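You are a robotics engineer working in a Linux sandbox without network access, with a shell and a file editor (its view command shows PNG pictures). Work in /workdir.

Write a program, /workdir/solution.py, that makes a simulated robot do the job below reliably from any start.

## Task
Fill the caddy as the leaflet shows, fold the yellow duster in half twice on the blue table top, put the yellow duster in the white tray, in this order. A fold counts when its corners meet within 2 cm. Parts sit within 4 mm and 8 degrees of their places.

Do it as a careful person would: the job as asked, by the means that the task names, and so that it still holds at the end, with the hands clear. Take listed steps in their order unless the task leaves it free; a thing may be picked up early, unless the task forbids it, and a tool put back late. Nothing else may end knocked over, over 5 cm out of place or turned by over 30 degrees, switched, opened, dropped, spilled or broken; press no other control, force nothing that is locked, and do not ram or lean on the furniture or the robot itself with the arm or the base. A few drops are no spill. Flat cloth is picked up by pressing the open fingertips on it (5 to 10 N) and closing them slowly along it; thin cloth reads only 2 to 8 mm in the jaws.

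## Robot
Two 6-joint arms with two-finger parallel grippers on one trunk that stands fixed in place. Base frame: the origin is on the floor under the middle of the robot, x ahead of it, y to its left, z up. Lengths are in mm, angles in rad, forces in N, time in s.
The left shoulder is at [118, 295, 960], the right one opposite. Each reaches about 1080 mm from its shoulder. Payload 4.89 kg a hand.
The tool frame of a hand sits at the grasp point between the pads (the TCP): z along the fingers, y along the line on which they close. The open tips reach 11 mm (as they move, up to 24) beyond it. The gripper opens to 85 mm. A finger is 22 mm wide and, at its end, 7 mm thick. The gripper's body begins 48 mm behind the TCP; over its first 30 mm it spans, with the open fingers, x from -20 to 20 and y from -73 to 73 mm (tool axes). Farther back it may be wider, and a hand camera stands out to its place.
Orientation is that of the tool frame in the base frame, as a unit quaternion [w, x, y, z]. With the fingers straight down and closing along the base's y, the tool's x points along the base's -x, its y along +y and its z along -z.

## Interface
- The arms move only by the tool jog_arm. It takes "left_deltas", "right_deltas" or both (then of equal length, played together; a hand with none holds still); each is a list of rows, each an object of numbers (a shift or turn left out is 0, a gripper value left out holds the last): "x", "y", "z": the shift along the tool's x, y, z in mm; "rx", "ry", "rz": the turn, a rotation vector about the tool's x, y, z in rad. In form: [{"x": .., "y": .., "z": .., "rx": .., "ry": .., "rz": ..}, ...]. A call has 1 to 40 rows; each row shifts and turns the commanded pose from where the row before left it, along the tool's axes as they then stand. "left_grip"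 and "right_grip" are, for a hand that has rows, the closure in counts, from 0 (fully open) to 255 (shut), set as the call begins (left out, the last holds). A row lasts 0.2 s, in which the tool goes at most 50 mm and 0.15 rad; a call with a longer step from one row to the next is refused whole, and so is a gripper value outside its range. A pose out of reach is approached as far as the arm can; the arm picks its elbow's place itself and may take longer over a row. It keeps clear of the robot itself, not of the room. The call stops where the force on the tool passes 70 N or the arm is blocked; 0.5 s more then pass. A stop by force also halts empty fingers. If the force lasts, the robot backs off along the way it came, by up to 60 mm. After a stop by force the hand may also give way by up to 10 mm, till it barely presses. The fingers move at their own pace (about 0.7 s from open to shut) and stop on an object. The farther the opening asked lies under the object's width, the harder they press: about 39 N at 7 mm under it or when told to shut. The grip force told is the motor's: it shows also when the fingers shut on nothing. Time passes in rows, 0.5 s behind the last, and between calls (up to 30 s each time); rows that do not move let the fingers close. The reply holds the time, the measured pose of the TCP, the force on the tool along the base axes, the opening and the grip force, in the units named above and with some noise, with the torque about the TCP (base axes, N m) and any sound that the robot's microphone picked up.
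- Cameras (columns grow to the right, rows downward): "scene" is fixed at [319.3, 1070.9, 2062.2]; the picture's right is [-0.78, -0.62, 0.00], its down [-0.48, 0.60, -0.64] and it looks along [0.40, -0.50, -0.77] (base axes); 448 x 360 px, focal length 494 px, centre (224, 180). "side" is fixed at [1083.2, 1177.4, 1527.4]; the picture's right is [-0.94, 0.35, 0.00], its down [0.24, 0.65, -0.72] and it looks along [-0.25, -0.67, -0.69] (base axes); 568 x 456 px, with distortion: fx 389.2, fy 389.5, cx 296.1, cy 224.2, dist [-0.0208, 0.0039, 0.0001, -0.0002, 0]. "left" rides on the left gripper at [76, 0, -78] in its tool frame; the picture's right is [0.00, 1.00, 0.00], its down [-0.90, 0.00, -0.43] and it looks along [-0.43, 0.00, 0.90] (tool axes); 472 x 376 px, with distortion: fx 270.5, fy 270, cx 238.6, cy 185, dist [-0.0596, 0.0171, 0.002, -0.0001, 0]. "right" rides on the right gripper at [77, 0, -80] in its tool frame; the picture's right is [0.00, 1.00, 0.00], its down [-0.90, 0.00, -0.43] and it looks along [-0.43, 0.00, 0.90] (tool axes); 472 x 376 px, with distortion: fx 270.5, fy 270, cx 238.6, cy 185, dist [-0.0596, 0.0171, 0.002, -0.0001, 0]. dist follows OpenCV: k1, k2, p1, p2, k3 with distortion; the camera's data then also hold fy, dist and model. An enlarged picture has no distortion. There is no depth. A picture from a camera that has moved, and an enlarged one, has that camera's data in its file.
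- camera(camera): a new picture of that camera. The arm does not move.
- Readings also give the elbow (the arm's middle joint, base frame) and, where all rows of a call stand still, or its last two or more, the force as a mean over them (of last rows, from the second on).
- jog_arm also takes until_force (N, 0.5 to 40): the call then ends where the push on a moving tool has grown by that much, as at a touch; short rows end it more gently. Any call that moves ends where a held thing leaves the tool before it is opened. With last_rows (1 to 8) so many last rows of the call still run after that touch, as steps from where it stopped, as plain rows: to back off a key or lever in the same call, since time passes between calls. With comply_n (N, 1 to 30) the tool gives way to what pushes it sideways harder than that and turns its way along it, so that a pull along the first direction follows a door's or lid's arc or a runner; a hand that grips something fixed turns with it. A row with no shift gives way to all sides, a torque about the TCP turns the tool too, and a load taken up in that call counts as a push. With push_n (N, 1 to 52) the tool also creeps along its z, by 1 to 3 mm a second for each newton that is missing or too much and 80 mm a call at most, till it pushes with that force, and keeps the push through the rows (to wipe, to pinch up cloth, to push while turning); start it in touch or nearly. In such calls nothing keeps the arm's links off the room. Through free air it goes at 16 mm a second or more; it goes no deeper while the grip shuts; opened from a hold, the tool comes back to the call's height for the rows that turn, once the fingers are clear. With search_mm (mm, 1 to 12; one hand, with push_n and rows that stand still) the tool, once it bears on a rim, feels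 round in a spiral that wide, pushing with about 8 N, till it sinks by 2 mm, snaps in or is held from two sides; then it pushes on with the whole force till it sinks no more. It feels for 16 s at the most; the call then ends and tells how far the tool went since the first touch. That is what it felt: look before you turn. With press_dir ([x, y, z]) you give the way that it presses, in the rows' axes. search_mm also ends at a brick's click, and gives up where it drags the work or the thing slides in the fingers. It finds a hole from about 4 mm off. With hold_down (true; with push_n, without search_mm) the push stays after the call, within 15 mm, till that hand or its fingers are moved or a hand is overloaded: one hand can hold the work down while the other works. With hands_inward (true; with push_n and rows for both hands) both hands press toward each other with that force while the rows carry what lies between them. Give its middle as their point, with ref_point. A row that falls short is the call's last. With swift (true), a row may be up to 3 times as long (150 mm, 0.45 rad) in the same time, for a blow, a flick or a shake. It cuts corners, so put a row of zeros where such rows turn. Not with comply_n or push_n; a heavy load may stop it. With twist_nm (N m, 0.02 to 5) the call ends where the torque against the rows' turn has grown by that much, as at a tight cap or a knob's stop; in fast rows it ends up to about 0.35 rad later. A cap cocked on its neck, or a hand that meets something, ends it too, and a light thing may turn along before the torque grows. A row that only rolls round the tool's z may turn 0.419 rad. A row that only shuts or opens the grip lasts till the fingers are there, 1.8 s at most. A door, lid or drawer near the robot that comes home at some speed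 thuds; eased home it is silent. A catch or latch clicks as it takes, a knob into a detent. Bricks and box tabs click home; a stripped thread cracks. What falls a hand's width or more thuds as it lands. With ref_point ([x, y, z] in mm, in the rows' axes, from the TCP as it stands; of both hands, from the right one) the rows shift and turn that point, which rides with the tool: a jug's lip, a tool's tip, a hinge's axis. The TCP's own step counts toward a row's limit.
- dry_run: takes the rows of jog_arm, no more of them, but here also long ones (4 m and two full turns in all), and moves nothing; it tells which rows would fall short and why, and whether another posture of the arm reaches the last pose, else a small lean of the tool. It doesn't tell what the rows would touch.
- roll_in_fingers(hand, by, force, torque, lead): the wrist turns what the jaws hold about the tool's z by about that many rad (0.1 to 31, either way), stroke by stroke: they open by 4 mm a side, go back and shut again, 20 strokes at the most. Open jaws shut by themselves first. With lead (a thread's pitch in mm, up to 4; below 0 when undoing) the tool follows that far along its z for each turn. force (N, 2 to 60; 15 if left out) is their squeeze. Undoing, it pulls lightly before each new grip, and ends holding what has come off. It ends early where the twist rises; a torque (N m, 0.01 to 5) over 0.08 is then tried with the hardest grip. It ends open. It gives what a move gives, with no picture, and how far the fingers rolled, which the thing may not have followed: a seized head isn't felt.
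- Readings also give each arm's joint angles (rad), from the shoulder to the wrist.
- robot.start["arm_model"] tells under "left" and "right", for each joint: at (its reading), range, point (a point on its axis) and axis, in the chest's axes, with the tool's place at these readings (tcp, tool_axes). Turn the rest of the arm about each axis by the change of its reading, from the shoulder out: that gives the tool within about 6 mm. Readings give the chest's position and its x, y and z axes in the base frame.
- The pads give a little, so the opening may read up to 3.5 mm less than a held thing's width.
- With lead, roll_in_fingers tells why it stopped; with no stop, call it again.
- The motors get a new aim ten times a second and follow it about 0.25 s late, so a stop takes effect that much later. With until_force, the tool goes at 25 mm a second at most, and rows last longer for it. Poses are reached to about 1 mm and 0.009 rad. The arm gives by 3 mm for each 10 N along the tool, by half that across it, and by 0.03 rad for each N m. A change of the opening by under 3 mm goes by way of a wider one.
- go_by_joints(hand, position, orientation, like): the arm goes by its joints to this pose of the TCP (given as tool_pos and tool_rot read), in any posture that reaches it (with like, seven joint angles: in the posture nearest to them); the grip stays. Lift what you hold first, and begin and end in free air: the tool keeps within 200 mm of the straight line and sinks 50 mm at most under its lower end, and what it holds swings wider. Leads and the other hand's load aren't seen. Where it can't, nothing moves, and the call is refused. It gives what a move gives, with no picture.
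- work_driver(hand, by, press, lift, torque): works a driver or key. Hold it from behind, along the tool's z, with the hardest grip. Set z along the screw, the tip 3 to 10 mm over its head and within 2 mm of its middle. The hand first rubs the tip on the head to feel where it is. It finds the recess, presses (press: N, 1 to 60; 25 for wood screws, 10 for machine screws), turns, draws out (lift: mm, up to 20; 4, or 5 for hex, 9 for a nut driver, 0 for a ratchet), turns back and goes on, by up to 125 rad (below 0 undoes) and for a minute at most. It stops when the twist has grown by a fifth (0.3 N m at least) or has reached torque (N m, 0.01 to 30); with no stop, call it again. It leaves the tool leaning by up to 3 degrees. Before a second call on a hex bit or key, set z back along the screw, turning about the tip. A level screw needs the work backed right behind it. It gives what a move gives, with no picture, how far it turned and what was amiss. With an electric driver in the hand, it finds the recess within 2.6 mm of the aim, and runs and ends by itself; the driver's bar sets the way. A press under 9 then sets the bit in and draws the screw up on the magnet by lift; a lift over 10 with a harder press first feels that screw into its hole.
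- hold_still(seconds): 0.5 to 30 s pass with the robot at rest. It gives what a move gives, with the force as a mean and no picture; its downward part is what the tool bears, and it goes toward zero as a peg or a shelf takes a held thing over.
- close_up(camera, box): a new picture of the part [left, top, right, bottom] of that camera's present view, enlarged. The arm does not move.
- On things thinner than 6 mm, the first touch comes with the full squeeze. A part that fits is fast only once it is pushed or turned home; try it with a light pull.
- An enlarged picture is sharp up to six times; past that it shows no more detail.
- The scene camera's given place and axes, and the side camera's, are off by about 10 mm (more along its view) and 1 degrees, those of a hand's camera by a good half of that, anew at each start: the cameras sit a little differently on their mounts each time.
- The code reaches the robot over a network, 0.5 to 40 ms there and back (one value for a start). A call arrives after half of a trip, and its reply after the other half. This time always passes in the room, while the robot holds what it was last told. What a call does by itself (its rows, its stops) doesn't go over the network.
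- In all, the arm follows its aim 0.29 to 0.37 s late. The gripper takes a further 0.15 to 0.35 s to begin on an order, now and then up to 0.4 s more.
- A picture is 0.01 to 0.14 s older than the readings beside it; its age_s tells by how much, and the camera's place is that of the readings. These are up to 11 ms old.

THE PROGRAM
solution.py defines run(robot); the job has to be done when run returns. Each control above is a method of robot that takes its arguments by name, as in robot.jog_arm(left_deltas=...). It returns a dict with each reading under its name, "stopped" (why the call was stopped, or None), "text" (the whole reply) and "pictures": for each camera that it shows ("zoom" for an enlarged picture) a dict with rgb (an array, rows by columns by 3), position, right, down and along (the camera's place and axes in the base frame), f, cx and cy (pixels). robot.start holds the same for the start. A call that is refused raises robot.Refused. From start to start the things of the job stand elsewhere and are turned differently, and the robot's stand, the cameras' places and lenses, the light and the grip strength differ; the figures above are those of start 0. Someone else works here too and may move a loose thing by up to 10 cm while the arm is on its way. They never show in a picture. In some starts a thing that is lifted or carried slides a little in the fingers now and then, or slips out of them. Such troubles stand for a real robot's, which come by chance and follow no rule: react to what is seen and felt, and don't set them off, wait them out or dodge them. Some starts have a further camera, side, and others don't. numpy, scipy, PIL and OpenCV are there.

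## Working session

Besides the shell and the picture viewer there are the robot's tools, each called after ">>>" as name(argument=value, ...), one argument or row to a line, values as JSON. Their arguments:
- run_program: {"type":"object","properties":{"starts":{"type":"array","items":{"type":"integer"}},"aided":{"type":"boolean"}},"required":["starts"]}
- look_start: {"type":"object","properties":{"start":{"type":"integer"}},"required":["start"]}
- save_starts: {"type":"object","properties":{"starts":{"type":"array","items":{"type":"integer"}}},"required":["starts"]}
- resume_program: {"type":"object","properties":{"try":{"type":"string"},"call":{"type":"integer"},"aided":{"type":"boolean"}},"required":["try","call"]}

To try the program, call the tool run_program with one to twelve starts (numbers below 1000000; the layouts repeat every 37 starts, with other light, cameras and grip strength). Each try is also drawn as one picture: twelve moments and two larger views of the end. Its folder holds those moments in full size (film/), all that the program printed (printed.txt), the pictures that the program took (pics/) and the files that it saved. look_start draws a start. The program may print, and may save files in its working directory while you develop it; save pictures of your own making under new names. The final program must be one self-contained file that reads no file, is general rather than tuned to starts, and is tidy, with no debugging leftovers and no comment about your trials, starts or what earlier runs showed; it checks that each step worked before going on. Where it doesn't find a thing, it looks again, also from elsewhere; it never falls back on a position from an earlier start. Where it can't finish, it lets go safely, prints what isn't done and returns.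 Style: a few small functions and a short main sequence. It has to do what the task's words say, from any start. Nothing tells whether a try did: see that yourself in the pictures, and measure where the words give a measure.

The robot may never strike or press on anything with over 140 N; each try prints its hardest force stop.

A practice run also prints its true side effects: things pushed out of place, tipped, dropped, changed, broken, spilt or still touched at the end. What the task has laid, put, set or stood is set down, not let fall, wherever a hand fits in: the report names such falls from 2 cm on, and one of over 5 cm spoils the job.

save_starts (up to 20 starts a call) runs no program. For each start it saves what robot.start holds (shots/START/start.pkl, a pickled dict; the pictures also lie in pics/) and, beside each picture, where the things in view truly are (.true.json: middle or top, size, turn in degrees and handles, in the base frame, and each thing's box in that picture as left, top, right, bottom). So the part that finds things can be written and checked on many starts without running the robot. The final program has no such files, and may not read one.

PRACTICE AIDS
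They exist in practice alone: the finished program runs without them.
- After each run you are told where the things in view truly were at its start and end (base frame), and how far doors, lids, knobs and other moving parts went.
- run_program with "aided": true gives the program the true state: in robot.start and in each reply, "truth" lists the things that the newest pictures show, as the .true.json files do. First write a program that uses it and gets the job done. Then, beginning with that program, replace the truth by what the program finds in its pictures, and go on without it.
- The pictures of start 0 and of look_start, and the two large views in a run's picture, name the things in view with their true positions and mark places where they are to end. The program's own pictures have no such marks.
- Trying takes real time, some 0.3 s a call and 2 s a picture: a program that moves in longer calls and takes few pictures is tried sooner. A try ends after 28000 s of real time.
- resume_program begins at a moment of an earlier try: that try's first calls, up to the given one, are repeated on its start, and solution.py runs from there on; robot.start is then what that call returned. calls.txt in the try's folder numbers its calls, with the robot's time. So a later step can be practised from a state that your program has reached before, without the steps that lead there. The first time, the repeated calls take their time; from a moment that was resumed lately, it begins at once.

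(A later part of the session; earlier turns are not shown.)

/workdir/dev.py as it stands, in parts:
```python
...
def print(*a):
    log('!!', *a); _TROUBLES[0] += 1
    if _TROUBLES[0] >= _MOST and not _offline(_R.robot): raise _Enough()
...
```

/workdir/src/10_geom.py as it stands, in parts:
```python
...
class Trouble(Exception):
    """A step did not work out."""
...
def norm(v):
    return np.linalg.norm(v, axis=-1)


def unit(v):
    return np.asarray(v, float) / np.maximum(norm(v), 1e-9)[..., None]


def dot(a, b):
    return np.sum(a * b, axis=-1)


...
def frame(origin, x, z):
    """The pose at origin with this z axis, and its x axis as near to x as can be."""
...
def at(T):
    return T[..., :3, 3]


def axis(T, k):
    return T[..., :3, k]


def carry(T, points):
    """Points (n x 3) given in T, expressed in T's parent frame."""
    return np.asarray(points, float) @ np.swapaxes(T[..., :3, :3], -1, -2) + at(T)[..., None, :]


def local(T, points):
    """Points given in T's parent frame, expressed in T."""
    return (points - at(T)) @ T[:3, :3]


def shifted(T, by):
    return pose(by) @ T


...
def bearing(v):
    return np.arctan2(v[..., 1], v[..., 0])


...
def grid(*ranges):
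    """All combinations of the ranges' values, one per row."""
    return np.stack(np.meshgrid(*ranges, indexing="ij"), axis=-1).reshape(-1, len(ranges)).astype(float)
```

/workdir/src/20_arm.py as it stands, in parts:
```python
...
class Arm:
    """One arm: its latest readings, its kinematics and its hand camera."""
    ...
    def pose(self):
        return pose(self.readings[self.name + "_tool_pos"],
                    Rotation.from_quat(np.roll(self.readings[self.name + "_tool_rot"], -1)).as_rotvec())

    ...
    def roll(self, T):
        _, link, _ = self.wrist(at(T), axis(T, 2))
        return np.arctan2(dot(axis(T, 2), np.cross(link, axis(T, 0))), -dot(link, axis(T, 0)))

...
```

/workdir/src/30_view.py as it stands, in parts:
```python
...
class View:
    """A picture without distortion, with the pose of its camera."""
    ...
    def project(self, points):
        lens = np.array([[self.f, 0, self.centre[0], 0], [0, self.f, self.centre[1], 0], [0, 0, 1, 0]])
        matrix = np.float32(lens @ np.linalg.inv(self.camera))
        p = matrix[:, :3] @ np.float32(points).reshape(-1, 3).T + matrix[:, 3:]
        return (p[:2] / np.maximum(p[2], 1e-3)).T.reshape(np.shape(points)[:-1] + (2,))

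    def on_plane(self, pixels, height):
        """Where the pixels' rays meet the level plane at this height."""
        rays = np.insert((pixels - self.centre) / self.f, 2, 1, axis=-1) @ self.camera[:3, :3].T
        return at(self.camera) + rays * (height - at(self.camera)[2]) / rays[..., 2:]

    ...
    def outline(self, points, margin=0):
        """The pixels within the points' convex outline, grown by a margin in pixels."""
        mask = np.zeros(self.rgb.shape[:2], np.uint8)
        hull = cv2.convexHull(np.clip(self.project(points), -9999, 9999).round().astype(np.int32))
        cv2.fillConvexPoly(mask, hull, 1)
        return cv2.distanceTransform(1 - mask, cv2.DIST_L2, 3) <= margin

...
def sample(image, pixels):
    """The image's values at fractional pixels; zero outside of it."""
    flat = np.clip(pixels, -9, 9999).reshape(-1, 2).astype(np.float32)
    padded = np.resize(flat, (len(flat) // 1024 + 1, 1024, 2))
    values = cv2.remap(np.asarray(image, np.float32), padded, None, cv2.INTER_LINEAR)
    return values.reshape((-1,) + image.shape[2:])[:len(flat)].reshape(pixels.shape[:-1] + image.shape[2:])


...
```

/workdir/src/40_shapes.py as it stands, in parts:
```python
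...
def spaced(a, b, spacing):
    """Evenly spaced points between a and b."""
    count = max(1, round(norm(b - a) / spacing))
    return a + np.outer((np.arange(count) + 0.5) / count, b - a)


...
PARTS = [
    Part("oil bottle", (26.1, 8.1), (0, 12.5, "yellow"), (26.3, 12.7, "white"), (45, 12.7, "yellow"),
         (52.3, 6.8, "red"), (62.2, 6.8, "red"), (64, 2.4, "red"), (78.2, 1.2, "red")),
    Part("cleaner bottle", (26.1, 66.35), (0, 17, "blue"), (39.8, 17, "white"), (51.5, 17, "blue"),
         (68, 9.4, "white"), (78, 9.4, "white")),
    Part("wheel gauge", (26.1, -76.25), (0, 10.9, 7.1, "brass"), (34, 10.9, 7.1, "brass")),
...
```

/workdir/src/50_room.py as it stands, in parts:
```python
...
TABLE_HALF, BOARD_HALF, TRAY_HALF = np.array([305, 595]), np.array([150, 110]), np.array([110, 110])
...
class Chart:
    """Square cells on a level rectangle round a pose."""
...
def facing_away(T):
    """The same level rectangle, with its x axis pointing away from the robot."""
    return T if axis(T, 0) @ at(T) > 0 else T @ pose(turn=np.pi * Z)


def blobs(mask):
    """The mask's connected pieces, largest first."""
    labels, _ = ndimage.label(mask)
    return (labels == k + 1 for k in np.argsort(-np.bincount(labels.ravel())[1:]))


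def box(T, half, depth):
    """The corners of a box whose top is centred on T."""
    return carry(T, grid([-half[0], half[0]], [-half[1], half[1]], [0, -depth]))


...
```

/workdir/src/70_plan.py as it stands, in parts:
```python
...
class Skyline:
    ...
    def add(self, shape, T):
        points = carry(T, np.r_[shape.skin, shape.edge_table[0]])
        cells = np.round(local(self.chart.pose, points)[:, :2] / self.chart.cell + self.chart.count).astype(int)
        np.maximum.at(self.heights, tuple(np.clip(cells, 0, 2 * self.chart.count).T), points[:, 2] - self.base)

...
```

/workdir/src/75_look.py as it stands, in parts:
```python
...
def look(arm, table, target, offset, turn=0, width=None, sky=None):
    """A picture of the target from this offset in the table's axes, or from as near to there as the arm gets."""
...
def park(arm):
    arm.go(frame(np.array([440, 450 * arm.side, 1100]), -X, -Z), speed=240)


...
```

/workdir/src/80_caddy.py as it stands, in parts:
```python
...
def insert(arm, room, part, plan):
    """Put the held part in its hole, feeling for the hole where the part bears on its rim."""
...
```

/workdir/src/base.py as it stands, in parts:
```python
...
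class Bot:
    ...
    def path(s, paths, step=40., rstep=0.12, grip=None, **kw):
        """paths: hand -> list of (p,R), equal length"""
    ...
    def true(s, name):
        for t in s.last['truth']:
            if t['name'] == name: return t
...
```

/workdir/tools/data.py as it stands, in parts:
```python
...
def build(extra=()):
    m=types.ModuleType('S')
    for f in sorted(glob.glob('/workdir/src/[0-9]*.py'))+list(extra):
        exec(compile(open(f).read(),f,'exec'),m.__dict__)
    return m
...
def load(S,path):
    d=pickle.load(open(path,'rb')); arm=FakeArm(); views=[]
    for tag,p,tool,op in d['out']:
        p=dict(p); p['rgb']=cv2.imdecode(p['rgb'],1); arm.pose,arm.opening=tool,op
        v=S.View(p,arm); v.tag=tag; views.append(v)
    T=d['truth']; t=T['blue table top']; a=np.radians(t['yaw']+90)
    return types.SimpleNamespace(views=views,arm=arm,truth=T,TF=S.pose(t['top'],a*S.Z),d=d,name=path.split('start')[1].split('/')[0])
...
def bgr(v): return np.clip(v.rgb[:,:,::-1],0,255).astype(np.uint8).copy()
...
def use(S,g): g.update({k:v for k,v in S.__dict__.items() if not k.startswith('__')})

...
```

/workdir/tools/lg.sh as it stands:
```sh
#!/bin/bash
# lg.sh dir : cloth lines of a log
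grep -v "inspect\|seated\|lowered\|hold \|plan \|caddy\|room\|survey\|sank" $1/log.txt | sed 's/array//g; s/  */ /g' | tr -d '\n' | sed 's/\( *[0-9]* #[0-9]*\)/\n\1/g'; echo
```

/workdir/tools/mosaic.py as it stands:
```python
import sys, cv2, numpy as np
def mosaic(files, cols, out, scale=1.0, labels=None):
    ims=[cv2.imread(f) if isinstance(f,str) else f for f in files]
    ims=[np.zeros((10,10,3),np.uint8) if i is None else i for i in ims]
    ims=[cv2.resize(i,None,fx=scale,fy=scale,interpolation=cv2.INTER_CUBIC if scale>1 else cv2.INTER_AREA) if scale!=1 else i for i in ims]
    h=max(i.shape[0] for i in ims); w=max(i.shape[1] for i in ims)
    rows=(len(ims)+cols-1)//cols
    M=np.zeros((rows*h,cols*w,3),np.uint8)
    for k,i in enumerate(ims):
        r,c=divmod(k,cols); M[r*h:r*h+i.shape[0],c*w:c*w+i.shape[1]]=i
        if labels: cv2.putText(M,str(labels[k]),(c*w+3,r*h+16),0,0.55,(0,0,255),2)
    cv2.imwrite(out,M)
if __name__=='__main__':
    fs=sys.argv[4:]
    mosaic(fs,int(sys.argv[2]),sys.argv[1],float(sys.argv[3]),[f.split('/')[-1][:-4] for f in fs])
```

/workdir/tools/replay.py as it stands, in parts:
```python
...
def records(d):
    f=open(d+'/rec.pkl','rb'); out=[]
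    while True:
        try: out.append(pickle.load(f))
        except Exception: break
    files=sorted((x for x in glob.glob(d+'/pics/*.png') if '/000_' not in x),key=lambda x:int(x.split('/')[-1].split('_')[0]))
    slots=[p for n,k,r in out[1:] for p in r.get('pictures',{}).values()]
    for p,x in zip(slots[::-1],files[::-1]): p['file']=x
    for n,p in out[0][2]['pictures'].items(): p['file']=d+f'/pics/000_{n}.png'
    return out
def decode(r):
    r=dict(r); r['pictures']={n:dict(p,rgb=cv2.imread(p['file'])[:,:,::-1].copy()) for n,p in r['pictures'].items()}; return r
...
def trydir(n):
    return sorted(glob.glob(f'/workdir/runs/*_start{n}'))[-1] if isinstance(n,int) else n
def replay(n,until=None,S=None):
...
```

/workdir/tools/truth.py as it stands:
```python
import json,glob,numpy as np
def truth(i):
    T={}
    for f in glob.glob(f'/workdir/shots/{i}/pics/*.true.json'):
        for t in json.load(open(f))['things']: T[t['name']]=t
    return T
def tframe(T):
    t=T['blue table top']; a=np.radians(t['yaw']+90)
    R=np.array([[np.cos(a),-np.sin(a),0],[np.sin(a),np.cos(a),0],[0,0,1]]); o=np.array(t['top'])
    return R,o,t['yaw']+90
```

View /workdir/view/a.png

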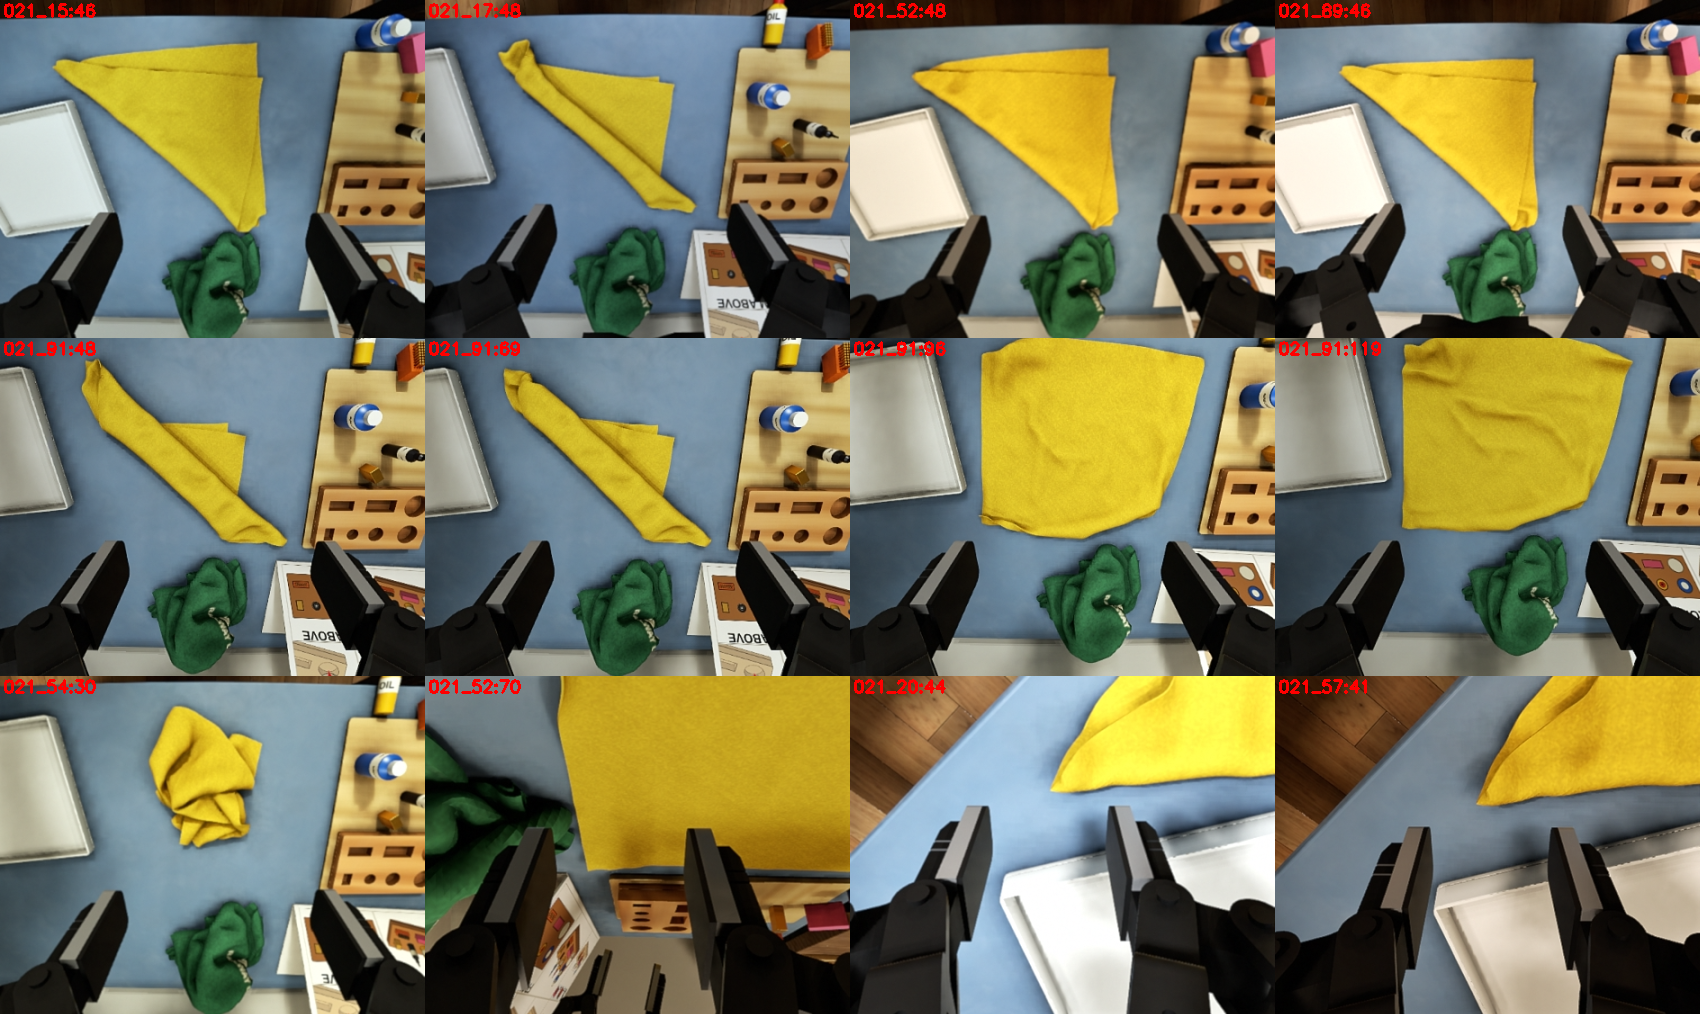

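```bash
cd /workdir; grep -h "span" runs/019_*/log.txt runs/020_*/log.txt | head -40; bash tools/lg.sh runs/031_start52 | cut -c1-220; ls runs/031_start52; cat /tmp/t2.py | head -40
```

```text
  237 #141   span 247.68 0.10
  238 #142   span 268.07 -0.75
  239 #143   span 287.34 0.60
  241 #144   span 308.11 0.10
  242 #145   span 327.37 -0.20
  243 #146   span 346.74 0.85
  244 #147   span 365.87 0.50
  246 #148   span 385.97 2.15
  247 #149   span 406.67 0.50
  248 #150   span 427.77 1.10
  250 #151   span 446.77 1.15
  251 #152   span 465.87 3.20
  241 #141   span 247.97 -0.25
  242 #142   span 268.17 -0.05
  243 #143   span 287.77 0.05
  245 #144   span 308.17 0.00
  246 #145   span 328.27 0.40
  247 #146   span 347.77 -0.25
  248 #147   span 367.97 0.60
  250 #148   span 387.57 0.40
  251 #149   span 406.07 3.25
  233 #138   span 249.51 0.07
  234 #139   span 269.52 0.14
  235 #140   span 289.82 0.36
  236 #141   span 309.80 0.42
  238 #142   span 329.83 0.18
  239 #143   span 350.57 0.95
  240 #144   span 369.53 0.14
  241 #145   span 389.32 1.31
  242 #146   span 409.91 0.91
  243 #147   span 429.99 1.26
  244 #148   span 448.90 3.07
  335 #189   span 246.54 0.13
  337 #190   span 266.05 0.06
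  338 #191   span 286.02 0.14
  339 #192   span 305.97 0.54
  341 #193   span 326.71 -0.05
  342 #194   span 347.67 -0.05
  343 #195   span 368.33 -0.15
  344 #196   span 387.14 0.74

 177 #1 layout 15
 177 #1 strip w 85.3 22.4 [[-282,-180,1],[-280,-172,3],[-282,157,5],[-282,156,3]] 0.50
 177 #1 lay [[-144,-9,0],[-260,-10,0]] [[-145,77,12],[-145,-37,12]] [23,23,23,23,23,23,28,35,37] [23,23,15,23,23,23,28,35,35]
 202 #11 weak [(4.2, 5.9)] [(4.2, 6.2)]
 202 #11 pinched w 4.2 4.6 [[-278,-148,1],[-276,-140,3],[-279,130,4],[-279,130,3]] 0.42
 208 #14 hung w 4.1 3.8 [[-359,-66,-94],[-355,-58,-78],[-371,-69,-90],[-364,-62,-92]] 0.07
 211 #17 laid w 4.1 3.8 [[-279,-69,6],[-272,-68,3],[-281,-70,10],[-279,-68,8]] 0.23
 213 #20 opened w 21.8 22.2 [[-280,-68,6],[-273,-68,3],[-282,-70,10],[-280,-68,8]] 0.24
 216 #26 loose w 21.8 22.2 [[-280,-68,6],[-273,-68,4],[-282,-70,10],[-280,-68,8]] 0.25
 226 #30 FOLD2 11
 226 #30 lay [[-138,13,0]] [[-56,-399,16]] [8,8,7,3,0,0,4,7,15]
 236 #34 pinched w 4.0 22.2 [[-268,-69,8],[-261,-68,4],[-261,-70,9],[-263,-68,8]] 0.23
 241 #36 hung w 4.0 22.2 [[-148,-188,1],[-144,-213,1],[-164,-180,12],[-152,-191,11]] 0.08
 245 #38 laid w 4.0 22.2 [[-142,-274,14],[-129,-277,13],[-147,-285,15],[-146,-286,12]] 0.23
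 246 #40 opened w 21.8 22.2 [[-141,-274,14],[-129,-276,13],[-147,-284,15],[-146,-286,12]] 0.24
 249 #44 loose w 21.8 22.2 [[-141,-274,14],[-129,-276,13],[-147,-284,15],[-146,-286,13]] 0.25
 254 #48 TRAY 19 [[-86.0, -62.0, -8.0], [-82.0, -51.0, -9.0], [-77.0, -70.0, -7.0], [-75.0, -69.0, -9.0]]
 254 #48 end, cpu 2.44
calls.txt
film
film.png
log.txt
pics
printed.txt
rec.pkl
solution.py
import sys,time; sys.path.insert(0,'/workdir/tools')
from data import *
from truth import truth
S=build(['/workdir/dev.py','/workdir/lab.py']); use(S,globals())
S.log=lambda *a: sys.stdout.write(' '.join(map(str,a))+'\n'); S.park=lambda a:None
for name in ('pinch','follow','peek','let_loose','note','overview_shot'): setattr(S,name,lambda *a,**k:None)
for lay in (15,22,20,17,6,2,5):
    st=pickle.load(open(f'shots/{lay}/start.pkl','rb')); T=truth(lay); T.setdefault('white tray',dict(centre=[880,-150,751],yaw=10))
    rb=types.SimpleNamespace(start=st,truth=T,camera=lambda **k:None); S._R=rb
    arms,room,T=S.lab_room(rb)
    for p in S.PARTS: p.pose=None
    S.G.tray_x=52; S.G.sky=S.Skyline(room,S.PARTS); s=S.style(40,0,0,0); t=time.time(); d=T['yellow duster']
    d.update(own_corners=carry(room.table,[(-290,-175,1),(35,-175,1),(35,150,1),(-290,150,1)]),lies_open=0.85,centre=carry(room.table,[(-128,-12,0)])[0]); o=S.tent_one(s)
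    d.update(own_corners=carry(room.table,[(-282,-175,1),(-282,-175,1),(-282,155,1),(-282,155,1)]),centre=carry(room.table,[(-200,-10,0)])[0]); S.tent_two2([0,1,2,3],s)
    d.update(own_corners=carry(room.table,[(-200,-100,1)]*4),centre=carry(room.table,[(-120,-20,0)])[0]); S.tray_lay(S.style(44,40,5,0)); sys.stdout.write('%.1f\n'%(time.time()-t))
```

```bash
cd /workdir; bash tools/lg.sh runs/021_start52 | cut -c1-200; bash tools/lg.sh runs/021_start91 | cut -c1-200 | head -24; python3 - <<'E'
import json,glob
for f in glob.glob('shots/15/pics/*scene*.true.json'):
    for t in json.load(open(f))['things']:
        if 'duster' in t['name']: print(t)
E
```

```text
 0 #0 variant 5 {'opening': 30, 'bite': 24, 'tilt': np.float64(0.12217304763960307), 'keep': 0, 'steps': 1, 'force': 7} {'tilt': 45, 'release': 14, 'z': 7, 'short': 0, 'side': 14}
 4 #3 layout 15
 15 #7 moved oil bottle [139. 300. 15.] 1
 16 #8 moved oil bottle [ 0. 0. -15.] 0
 29 #14 moved grease pot [-18. 256. 13.] 0
 31 #15 moved grease pot [ 2. 0. -22.] 0
 40 #21 heap w 85.3 85.4 [[-115,-30,1],[-70,-97,23],[-239,-59,1],[-226,34,1]] 0.23
 40 #21 tent [[-215,20,0],[-86,-89,0]] [[29,37,10],[-253,-245,10]] [0,0,0,0,0,0,0,0,0] [8,15,8,0,8,0,0,0,0] flap behind
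 64 #32 pinched w 2.5 2.9 [[-109,-32,2],[-81,-80,12],[-247,-48,1],[-229,24,1]] 0.25
 72 #36 hung w 2.5 2.9 [[-354,108,57],[-450,-50,242],[-334,144,75],[-177,253,223]] 0.26
 77 #37 laid w 2.5 2.9 [[-277,26,2],[-245,-256,16],[-236,39,4],[32,48,1]] 0.49
 81 #42 loose w 40.2 40.8 [[-277,25,2],[-248,-266,10],[-235,39,4],[44,49,1]] 0.50
 90 #48 state w 85.1 40.8 [[-277,25,2],[-248,-266,10],[-235,39,4],[44,49,1]] 0.50
 90 #48 sheet [[21,29,0],[-252,9,0]] [[16,98,10],[16,-178,10]] [0,0,0,0,0,0,0,0,14] [0,15,0,0,0,0,0,0,30] flap behind
 116 #58 pinched w 2.9 2.6 [[-275,9,1],[-246,-257,10],[-235,37,16],[51,44,1]] 0.48
 123 #62 hung w 2.8 2.6 [[-348,-204,308],[-318,-181,12],[-326,131,9],[-357,120,292]] 0.11
 128 #63 laid w 2.6 2.6 [[15,-200,2],[-284,-193,1],[-277,136,1],[-3,110,16]] 0.90
 132 #68 loose w 40.9 40.4 [[35,-205,18],[-284,-193,1],[-277,136,1],[57,122,11]] 0.99
 138 #72 n.py", line 1564, in flatten overview_shot(); note('state') ~~~~~~~~~~~~~^^ File "solution.py", line 1478, in overview_shot ~~~~^^^^^^^^^^^^^^^^^^^^^^^^^^^^^^^^^^^^^^^^^^^^^^^^^^^^^^^^^^^^^^^
 138 #72 end, cpu 6.37

 0 #0 variant 7 {'opening': 40, 'bite': 32, 'tilt': np.float64(0.10471975511965978), 'keep': 1, 'steps': 4, 'force': 7} {'tilt': 20, 'release': 14, 'z': 7, 'short': 0, 'side': 14}
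 4 #3 layout 17
 20 #7 moved grease pot [-531. -510. 9.] 0
 22 #8 moved grease pot [ 5. 0. -18.] 0
 39 #14 moved abrasive block [-416. -508. 11.] 0
 40 #15 moved abrasive block [ -1. 2. -11.] 0
 52 #21 heap w 85.3 85.1 [[-115,-30,1],[-71,-98,23],[-240,-59,1],[-227,33,1]] 0.23
 52 #21 tent [[-87,-90,0],[-216,19,0]] [[21,101,10],[-261,-181,10]] [15,0,8,8,0,15,15,0,0] [15,15,8,8,17,15,17,21,27] flap ahead
 81 #32 pinched w 2.9 2.3 [[-107,-35,1],[-76,-84,18],[-243,-53,1],[-221,28,1]] 0.25
 89 #36 hung w 2.5 2.3 [[-279,153,73],[-190,321,255],[-298,125,78],[-471,17,227]] 0.24
 93 #37 laid w 2.5 2.3 [[-162,52,10],[23,125,30],[-181,23,1],[-262,-192,6]] 0.28
 98 #42 loose w 40.5 40.5 [[-167,44,10],[24,120,16],[-187,16,1],[-276,-194,1]] 0.31
 111 #48 state w 84.8 40.5 [[-167,44,10],[24,120,16],[-187,16,1],[-276,-194,1]] 0.31
 111 #48 sheet [[-250,-180,0],[-161,15,0]] [[27,-200,10],[-250,-200,10]] [15,0,0,0,0,0,0,0,0] [23,30,30,17,15,15,8,8,17] flap ahead
 145 #60 pinched w 3.0 0.0 [[-169,53,2],[23,118,15],[-181,30,1],[-260,-201,13]] 0.29
 145 #62 !! missed
 150 #65 loose w 40.4 40.1 [[-168,50,6],[22,118,15],[-186,25,1],[-267,-203,3]] 0.30
 165 #69 state w 84.8 40.1 [[-168,50,6],[22,118,15],[-186,25,1],[-267,-203,3]] 0.30
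 165 #69 sheet [[-241,-187,0],[-160,21,0]] [[27,-200,10],[-250,-200,10]] [8,0,0,0,0,0,0,0,0] [23,30,21,17,15,15,8,8,17] flap ahead
 198 #80 pinched w 2.9 1.9 [[-165,35,2],[22,118,15],[-179,36,1],[-259,-201,1]] 0.29
 208 #84 hung w 2.9 1.5 [[-231,151,298],[-233,206,14],[33,116,43],[28,148,289]] 0.18
 213 #85 laid w 2.9 1.5 [[-231,-192,1],[-250,118,1],[5,-8,1],[33,-208,1]] 0.79
 217 #90 loose w 39.9 39.5 [[-231,-190,1],[-250,118,1],[5,-9,1],[-5,-234,16]] 0.83
{'name': 'yellow duster', 'centre': [723.0, 195.0, 758.0], 'corners': [[654.0, 284.0, 741.0], [605.0, 154.0, 753.0], [810.0, 153.0, 763.0], [800.0, 255.0, 760.0]], 'top_z': 797.0, 'own_corners': [[765.0, 220.0, 741.0], [810.0, 153.0, 763.0], [641.0, 191.0, 741.0], [654.0, 284.0, 741.0]], 'lies_open': 0.23, 'box': [265, 157, 331, 201]}
```

```bash
cd /workdir; cat tools/truth.py; python3 - <<'E'
import sys; sys.path.insert(0,'tools')
from data import *
from truth import truth
S=build(); use(S,globals())
for l in range(37):
    T=truth(l); t=T['blue table top']; tab=facing_away(pose(t['top'],np.radians(t['yaw']+90)*Z))
    out=[]
    for p in PARTS:
        if p.name not in T: out.append(p.name+' ?'); continue
        c=local(tab,np.array(T[p.name]['centre'],float))
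        if c[1]<85: out.append('%s %s t%d'%(p.name.split()[-1][:5]+p.name[:2],c.round().astype(int).tolist(),T[p.name]['tilt']))
    d=T.get('yellow duster')
    if out: print(l,'F2' if abs(bearing(axis(tab,0)))>0.3 else 'F1',out, local(tab,np.array(d['own_corners'],float))[[1,3]].round().astype(int).tolist() if d else None)
E
```

```text
import json,glob,numpy as np
def truth(i):
    T={}
    for f in glob.glob(f'/workdir/shots/{i}/pics/*.true.json'):
        for t in json.load(open(f))['things']: T[t['name']]=t
    return T
def tframe(T):
    t=T['blue table top']; a=np.radians(t['yaw']+90)
    R=np.array([[np.cos(a),-np.sin(a),0],[np.sin(a),np.cos(a),0],[0,0,1]]); o=np.array(t['top'])
    return R,o,t['yaw']+90
0 F1 ['bottloi [-50, 46, 39] t0', 'gaugewh [-214, 19, 17] t0'] [[-71, -97, 23], [-244, 37, 13]]
1 F2 ['potgr [-170, 28, 17] t0'] [[-71, -97, 23], [-243, 25, 1]]
2 F2 ['potgr [-75, 27, 17] t0'] [[-70, -98, 22], [-242, 24, 2]]
4 F2 ['brushwh [-206, 54, 18] t0'] [[-70, -97, 23], [-228, 34, 1]]
5 F2 ['gaugewh [-40, 38, 17] t0', 'potgr [-257, 53, 17] t0'] [[-71, -96, 23], [-226, 34, 1]]
7 F1 ['potgr [-65, 53, 17] t0', 'blockab [-150, 50, 16] t0'] [[-70, -97, 23], [-226, 34, 1]]
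8 F2 ['gaugewh [-292, 28, 17] t0', 'potgr [-100, 27, 17] t0'] [[-71, -100, 23], [-218, 37, 1]]
9 F2 ['potgr [-265, 50, 17] t0'] [[-70, -97, 23], [-226, 33, 1]]
10 F1 ['potgr [-137, 61, 17] t0'] [[-70, -97, 23], [-226, 34, 1]]
11 F2 ['bottloi [-266, 72, 39] t0', 'bottlcl [-204, 11, 39] t0'] [[-72, -98, 23], [-238, 24, 46]]
12 F2 ['brushwh [-264, 49, 18] t0'] [[-70, -97, 23], [-226, 33, 1]]
13 F1 ['potgr [-211, 13, 17] t0', 'brushwh [-273, 78, 18] t0'] [[-71, -97, 23], [-248, 31, 1]]
14 F1 ['potgr [-80, 59, 17] t0'] [[-70, -97, 23], [-226, 34, 1]]
16 F2 ['bottloi [-168, 13, 39] t0', 'brushwh [-21, 82, 18] t0'] [[-71, -97, 23], [-211, 51, 1]]
18 F2 ['bottloi [-150, 65, 39] t0'] [[-70, -97, 23], [-226, 33, 1]]
19 F1 ['bottloi [-156, 16, 39] t0', 'bottlcl [-138, 80, 39] t0'] [[-71, -97, 23], [-230, 31, 1]]
21 F1 ['gaugewh [-255, 54, 17] t0', 'brushwh [-188, 59, 8] t90'] [[-71, -97, 23], [-242, 26, 1]]
23 F1 ['potgr [-88, 61, 17] t0', 'blockab [-276, 5, 16] t0'] [[-70, -97, 23], [-226, 34, 1]]
24 F1 ['brushwh [-55, 45, 18] t0'] [[-70, -97, 23], [-226, 34, 1]]
25 F1 ['bottloi [-270, 65, 39] t0', 'potgr [-166, 68, 17] t0'] [[-70, -97, 23], [-226, 34, 1]]
26 F1 ['bottloi [-217, 76, 39] t0'] [[-70, -97, 23], [-226, 34, 1]]
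27 F2 ['brushwh [-239, 21, 18] t0'] [[-70, -97, 23], [-212, 33, 22]]
29 F1 ['brushwh [-159, 23, 18] t0'] [[-71, -97, 23], [-236, 32, 1]]
30 F2 ['brushwh [-127, 35, 18] t0', 'blockab [-230, 11, 16] t0'] [[-71, -97, 23], [-243, 23, 50]]
31 F1 ['bottlcl [-260, 2, 39] t0', 'potgr [-231, 79, 17] t0', 'blockab [-63, 21, 16] t0'] [[-72, -100, 24], [-233, 35, 1]]
32 F1 ['potgr [-115, 4, 17] t0'] [[-70, -113, 12], [-224, 45, 1]]
33 F1 ['gaugewh [-145, 7, 17] t0', 'brushwh [-257, 72, 18] t0'] [[-69, -97, 23], [-250, 22, 1]]
34 F1 ['bottloi [-78, 43, 39] t0', 'brushwh [-204, 83, 18] t0'] [[-70, -97, 23], [-226, 34, 1]]
35 F1 ['bottloi [-141, 26, 39] t0'] [[-70, -97, 23], [-226, 34, 1]]
36 F1 ['potgr [-14, 58, 17] t0', 'brushwh [-208, 29, 18] t0'] [[-71, -97, 23], [-238, 24, 5]]
```

```bash
cd /workdir
cat > src/88_outline.py <<'E'


# ---------------------------------------------------------------- seeing the duster

DUSTER = 328


class Duster:
    """What the duster's outline tells: its sharp tips, the four-cornered shape nearest to it, and how it is folded."""

    def __init__(self, outline):
        self.outline, self.middle = outline, outline.mean(axis=0)
        self.share = cv2.contourArea(np.float32(outline[:, :2])) / DUSTER ** 2
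        back, ahead = (unit(np.roll(outline, k, axis=0) - outline) for k in (15, -15))
        angles = np.arctan2(np.cross(ahead, back)[:, 2], dot(ahead, back)) % (2 * np.pi)
        tips = (angles == ndimage.minimum_filter1d(angles, 21, mode="wrap")) & (angles < 2.4)
        self.tips, self.bluntness = outline[tips], np.maximum(angles[tips] - 1.7, 0)
        self.outward = -unit(back + ahead)[tips]
        self.corners = self.four_corners()
        self.sides = norm(np.roll(self.corners, -1, axis=0) - self.corners)
        rim = np.concatenate([spaced(a, b, 1.5) for a, b in zip(self.corners, np.roll(self.corners, -1, axis=0))])
        self.ragged = max(cKDTree(rim).query(outline)[0].max(), cKDTree(outline).query(self.corners)[0].max())

    def four_corners(self):
        """Where the lines meet that fit the middles of the outline's four sides."""
        middle, size, angle = cv2.minAreaRect(np.float32(self.outline[:, :2]))
        self.size = np.sort(size)
        T = pose(np.r_[middle, self.middle[2]], np.radians(angle) * Z)
        own, lines = local(T, self.outline) / np.r_[size, 2] * 2, []
        for normal in (-Y, X, Y, -X):
            side = self.outline[own @ normal > 1.3 * np.abs(own @ np.cross(Z, normal)), :2]
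            if len(side) < 2:
                return box(T, np.divide(size, 2), 0)[[0, 4, 6, 2]]
            dx, dy, x, y = cv2.fitLine(np.float32(side), cv2.DIST_L1, 0, 0.01, 0.01).ravel()
            lines.append(np.cross((x, y, 1), (x + dx, y + dy, 1.0)))
        crossings = np.cross(np.roll(lines, 1, axis=0), lines)
        return crossings / crossings[:, 2:] * (1, 1, self.middle[2])

    def lies_folded(self, times):
        """Whether the outline is that of the duster folded in half so many times, with its corners together."""
        wanted = DUSTER / np.array(((1, 1), (2, 1), (2, 2))[times])
        if times == 0:
            return self.ragged < 20 and np.abs(self.sides - DUSTER).max() < 20
        return self.ragged < 14 and np.all(self.size < wanted * 1.04 + 3) and np.all(np.sort(self.sides)[::2] > wanted - 14)


def see_duster(arms, room, sky, near, height=2):
    """The duster as it shows from right above. Where it is not near the spot, the table is searched."""
    park(arms[1])
    chart = Chart(shifted(room.table, height * Z), TABLE_HALF + 10, 1.5)
    for spot in (near, *carry(room.table, grid([-100], [-350, 0, 350], [0]))):
        yellow, width = np.zeros(chart.shape), None
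        for _ in range(2):
            view = look(arms[0], room.table, spot, (-20, 0, 420), width=width, sky=sky)
            share, seen = chart.share([view], duster_pixels)
            yellow = np.where(seen > 0.9, share, yellow)
            patch = next(blobs(yellow > 0.5), None)
            if patch is None:
                break
            spot = chart.points[patch].mean(axis=0)
            width = 2 * norm(chart.points[patch] - spot).max() + 40
        else:
            cells = max(cv2.findContours(np.uint8(patch), cv2.RETR_EXTERNAL, cv2.CHAIN_APPROX_NONE)[0], key=len)[:, 0]
            return Duster(ndimage.gaussian_filter1d(chart.points[cells[:, 1], cells[:, 0]], 1, axis=0, mode="wrap"))
    raise Trouble("the duster was not found")
E
cat > /tmp/p1.py <<'E'
import sys,time; sys.path.insert(0,'/workdir/tools')
from replay import *
from truth import truth
S=build(); use(S,globals())
def get(name,k):
    d='/workdir/runs/'+name.replace('_','_start'); R=records(d); lay=int(name.split('_')[1])%37
    k=max(j for j in range(min(k+1,len(R))) if R[j][2].get('pictures'))
    rd={}
    for n,kw,r in R[:k+1]: rd.update({a:b for a,b in r.items() if a!='pictures'})
    T=truth(lay); t=T['blue table top']; tab=facing_away(pose(t['top'],np.radians(t['yaw']+90)*Z))
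    st=pickle.load(open(f'/workdir/shots/{lay}/start.pkl','rb')); r0=dict(st)
    arms=sorted([Arm(types.SimpleNamespace(start=st),n,r0) for n in ('left','right')],key=lambda a:norm(a.shoulder-at(tab))); r0.update(rd)
    tr=[t for n,kw,r in R[:k+1] for t in r.get('truth') or [] if t['name']=='yellow duster'][-1]
    return View(list(decode(R[k][2])['pictures'].values())[0],arms[0]),tab,np.array(tr['own_corners'],float)
ims=[];L=[]
for a in sys.argv[1:]:
    n,k=a.split(':'); v,tab,C=get(n,int(k))
    chart=Chart(shifted(tab,2*Z),TABLE_HALF+10,1.5); share,seen=chart.share([v],duster_pixels); patch=next(blobs(share>0.5))
    cells=max(cv2.findContours(np.uint8(patch),cv2.RETR_EXTERNAL,cv2.CHAIN_APPROX_NONE)[0],key=len)[:,0]
    D=Duster(ndimage.gaussian_filter1d(chart.points[cells[:,1],cells[:,0]],1,axis=0,mode='wrap'))
    im=bgr(v)
    for p in v.project(D.outline): im[int(round(p[1]))%im.shape[0],int(round(p[0]))%im.shape[1]]=(255,0,0)
    for p,b in zip(v.project(D.tips),D.bluntness): cv2.circle(im,tuple(p.round().astype(int).tolist()),5,(0,0,255),1); cv2.putText(im,'%.1f'%b,tuple((p+6).astype(int).tolist()),0,0.4,(255,255,255))
    cv2.polylines(im,[v.project(D.corners).round().astype(np.int32)],True,(0,255,0))
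    for p in v.project(C): cv2.drawMarker(im,tuple(p.round().astype(int).tolist()),(255,0,255),0,7)
    print(a,'share %.2f'%D.share,D.size.round(),D.sides.round(),'rag %.0f'%D.ragged,[D.lies_folded(t) for t in range(3)],'true',norm(C-np.roll(C,1,0)).round())
    ims.append(im);L.append(a)
mosaic(ims,4,'/workdir/view/a.png',0.9,L)
E
python3 /tmp/p1.py 021_15:46 021_17:48 021_89:46 021_91:48 021_91:96 021_54:30 031_52:30 031_52:48 029_52:29 029_52:49 028_52:30 026_52:30
```

```text
021_15:46 share 0.52 [240. 436.] [487. 308.  66. 277.] rag 50 [np.False_, np.False_, np.False_] true [321. 293. 304. 271.]
021_17:48 share 0.31 [171. 411.] [421. 124. 319. 561.] rag 104 [np.False_, np.False_, np.False_] true [239. 224. 240. 214.]
021_89:46 share 0.45 [225. 418.] [462. 281.  58. 269.] rag 41 [np.False_, np.False_, np.False_] true [297. 295. 302. 261.]
021_91:48 share 0.31 [149. 439.] [1098.  569.   56. 1711.] rag 704 [np.False_, np.False_, np.False_] true [262. 206. 236. 229.]
021_91:96 share 0.86 [320. 324.] [305. 301. 334. 314.] rag 35 [np.False_, np.False_, np.False_] true [230. 308. 285. 226.]
021_54:30 share 0.24 [169. 214.] [127. 144. 199. 246.] rag 59 [np.False_, np.False_, np.False_] true [129.  84. 175.  93.]
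031_52:30 share 0.24 [163. 171.] [170. 159. 160. 161.] rag 8 [np.False_, np.False_, np.True_] true [ 2.  7. 11.  3.]
031_52:48 share 0.25 [167. 169.] [163. 157. 165. 166.] rag 11 [np.False_, np.False_, np.True_] true [13. 12. 20.  3.]
029_52:29 share 0.49 [163. 335.] [161. 321. 163. 338.] rag 12 [np.False_, np.True_, np.False_] true [336.   8. 329.   2.]
029_52:49 share 0.26 [173. 180.] [159. 166. 177. 183.] rag 22 [np.False_, np.False_, np.False_] true [29.  5. 14. 33.]
028_52:30 share 0.49 [167. 338.] [161. 318. 163. 336.] rag 10 [np.False_, np.True_, np.False_] true [336.  10. 328.   3.]
026_52:30 share 0.33 [176. 337.] [190. 134. 589. 395.] rag 152 [np.False_, np.False_, np.False_] true [299.   5. 332.  59.]
```

View /workdir/view/a.png

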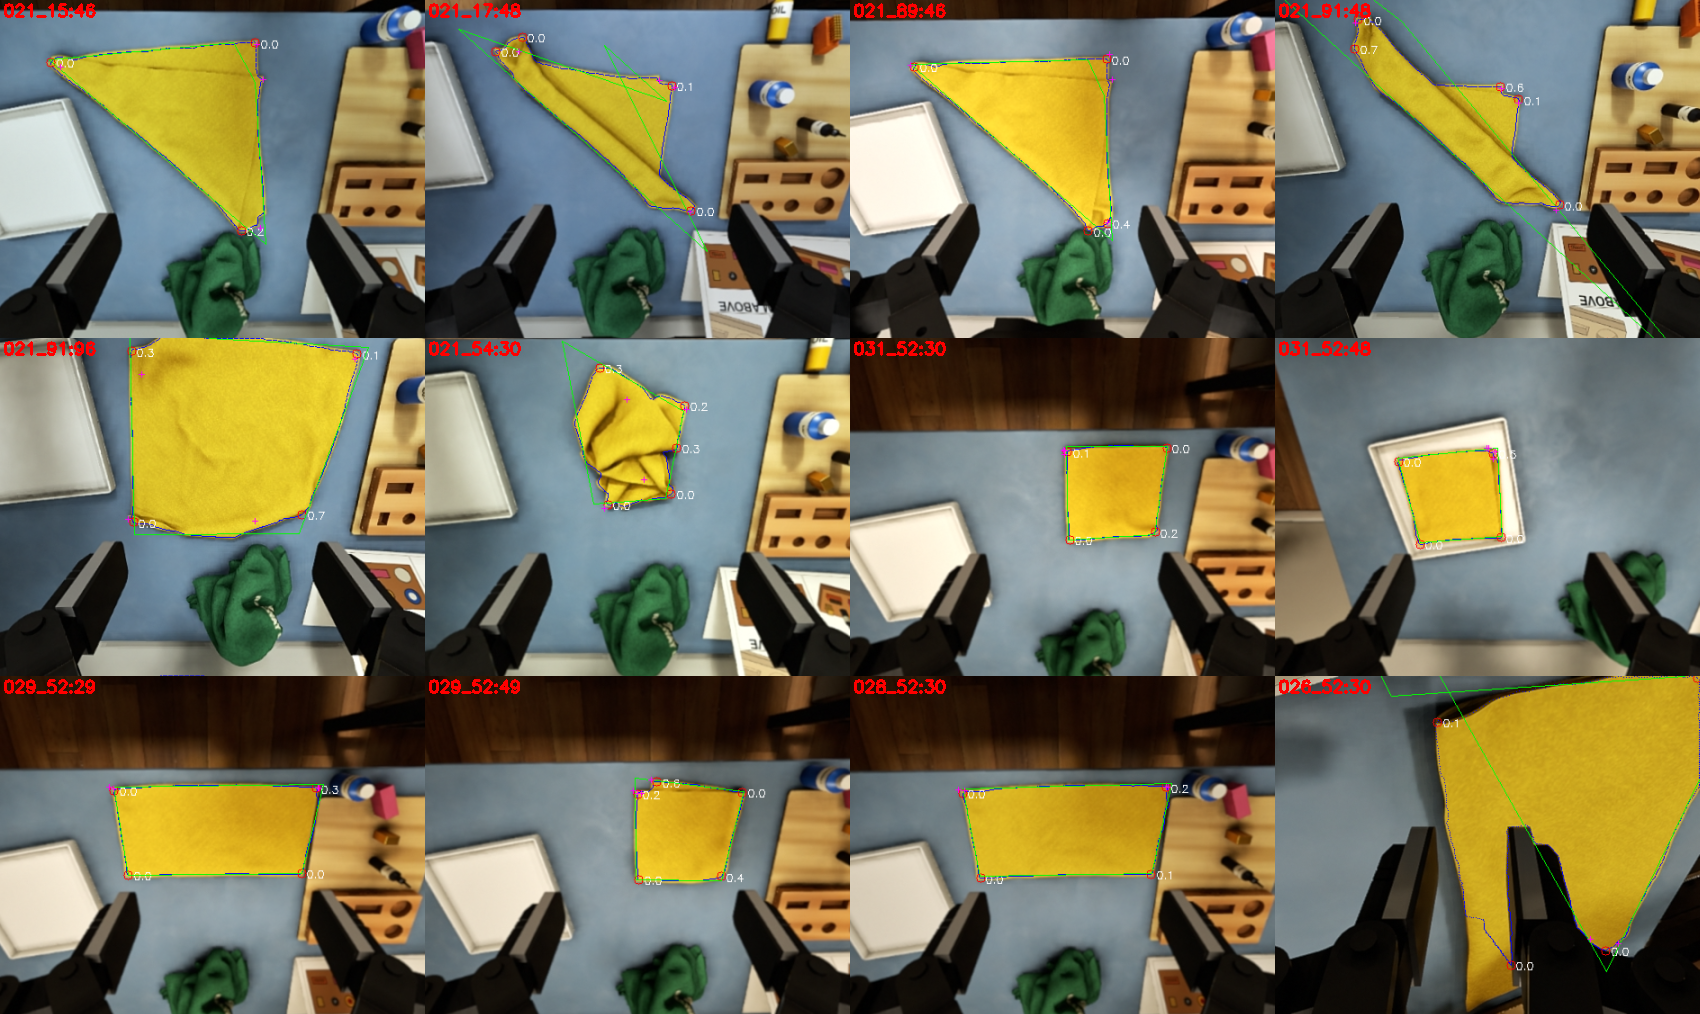

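```bash
cd /workdir; cat > /tmp/h1.py <<'E'
import sys,time; sys.path.insert(0,'/workdir/tools')
from replay import *
from truth import truth
S=build(); use(S,globals())
ims=[];L=[]
seen=set()
for d in sorted(glob.glob('/workdir/runs/01[3-9]_*'))[::-1]:
    if not os.path.exists(d+'/rec.pkl') if (os:=__import__('os')) else 0: continue
    lay=int(d.split('start')[-1])%37
    if lay in seen: continue
    try: R=records(d)
    except Exception as e: continue
    T=truth(lay); t=T['blue table top']; tab=facing_away(pose(t['top'],np.radians(t['yaw']+90)*Z)); c=carry(tab,[(-157,-45,15)])[0]
    best=None
    for k,(n,kw,r) in enumerate(R[:60]):
        for nm,p in (r.get('pictures') or {}).items():
            if nm in('left','right') and 'file' in p and k>0:
                cam=frame(np.array(p['position']),np.array(p['right']),np.array(p['along'])); q=local(cam,c); s=norm(q[:2]/q[2]-[0,-0.15])+q[2]/500
                if q[2]>0 and (best is None or s<best[0]): best=(s,k,nm)
    if not best: continue
    p=decode(R[best[1]][2])['pictures'][best[2]]; v=View(p)
    ch=Chart(shifted(tab,c-at(tab)),(150,150),0.85); im=sample(v.rgb,v.project(ch.points))[:,:,::-1].clip(0,255).astype(np.uint8).copy()
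    tr=[t for n,kw,r in R[:best[1]+1] for t in r.get('truth') or [] if t['name']=='yellow duster' and t.get('own_corners')]
    if tr:
        for q in v.on_plane(v.project(np.array(tr[-1]['own_corners'],float)),c[2]):
            u=local(ch.pose,q)[:2]/ch.cell+ch.count; cv2.drawMarker(im,(int(u[1]),int(u[0])),(255,0,255),0,9)
    ims.append(im);L.append(lay); seen.add(lay)
print(L); mosaic(ims[:20],5,'/workdir/view/a.png',1,L)
E
python3 /tmp/h1.py
```

```text
[28, 6, 26, 22, 20, 17, 15, 3, 35, 23, 12, 9, 7, 5, 4, 1, 34]
```

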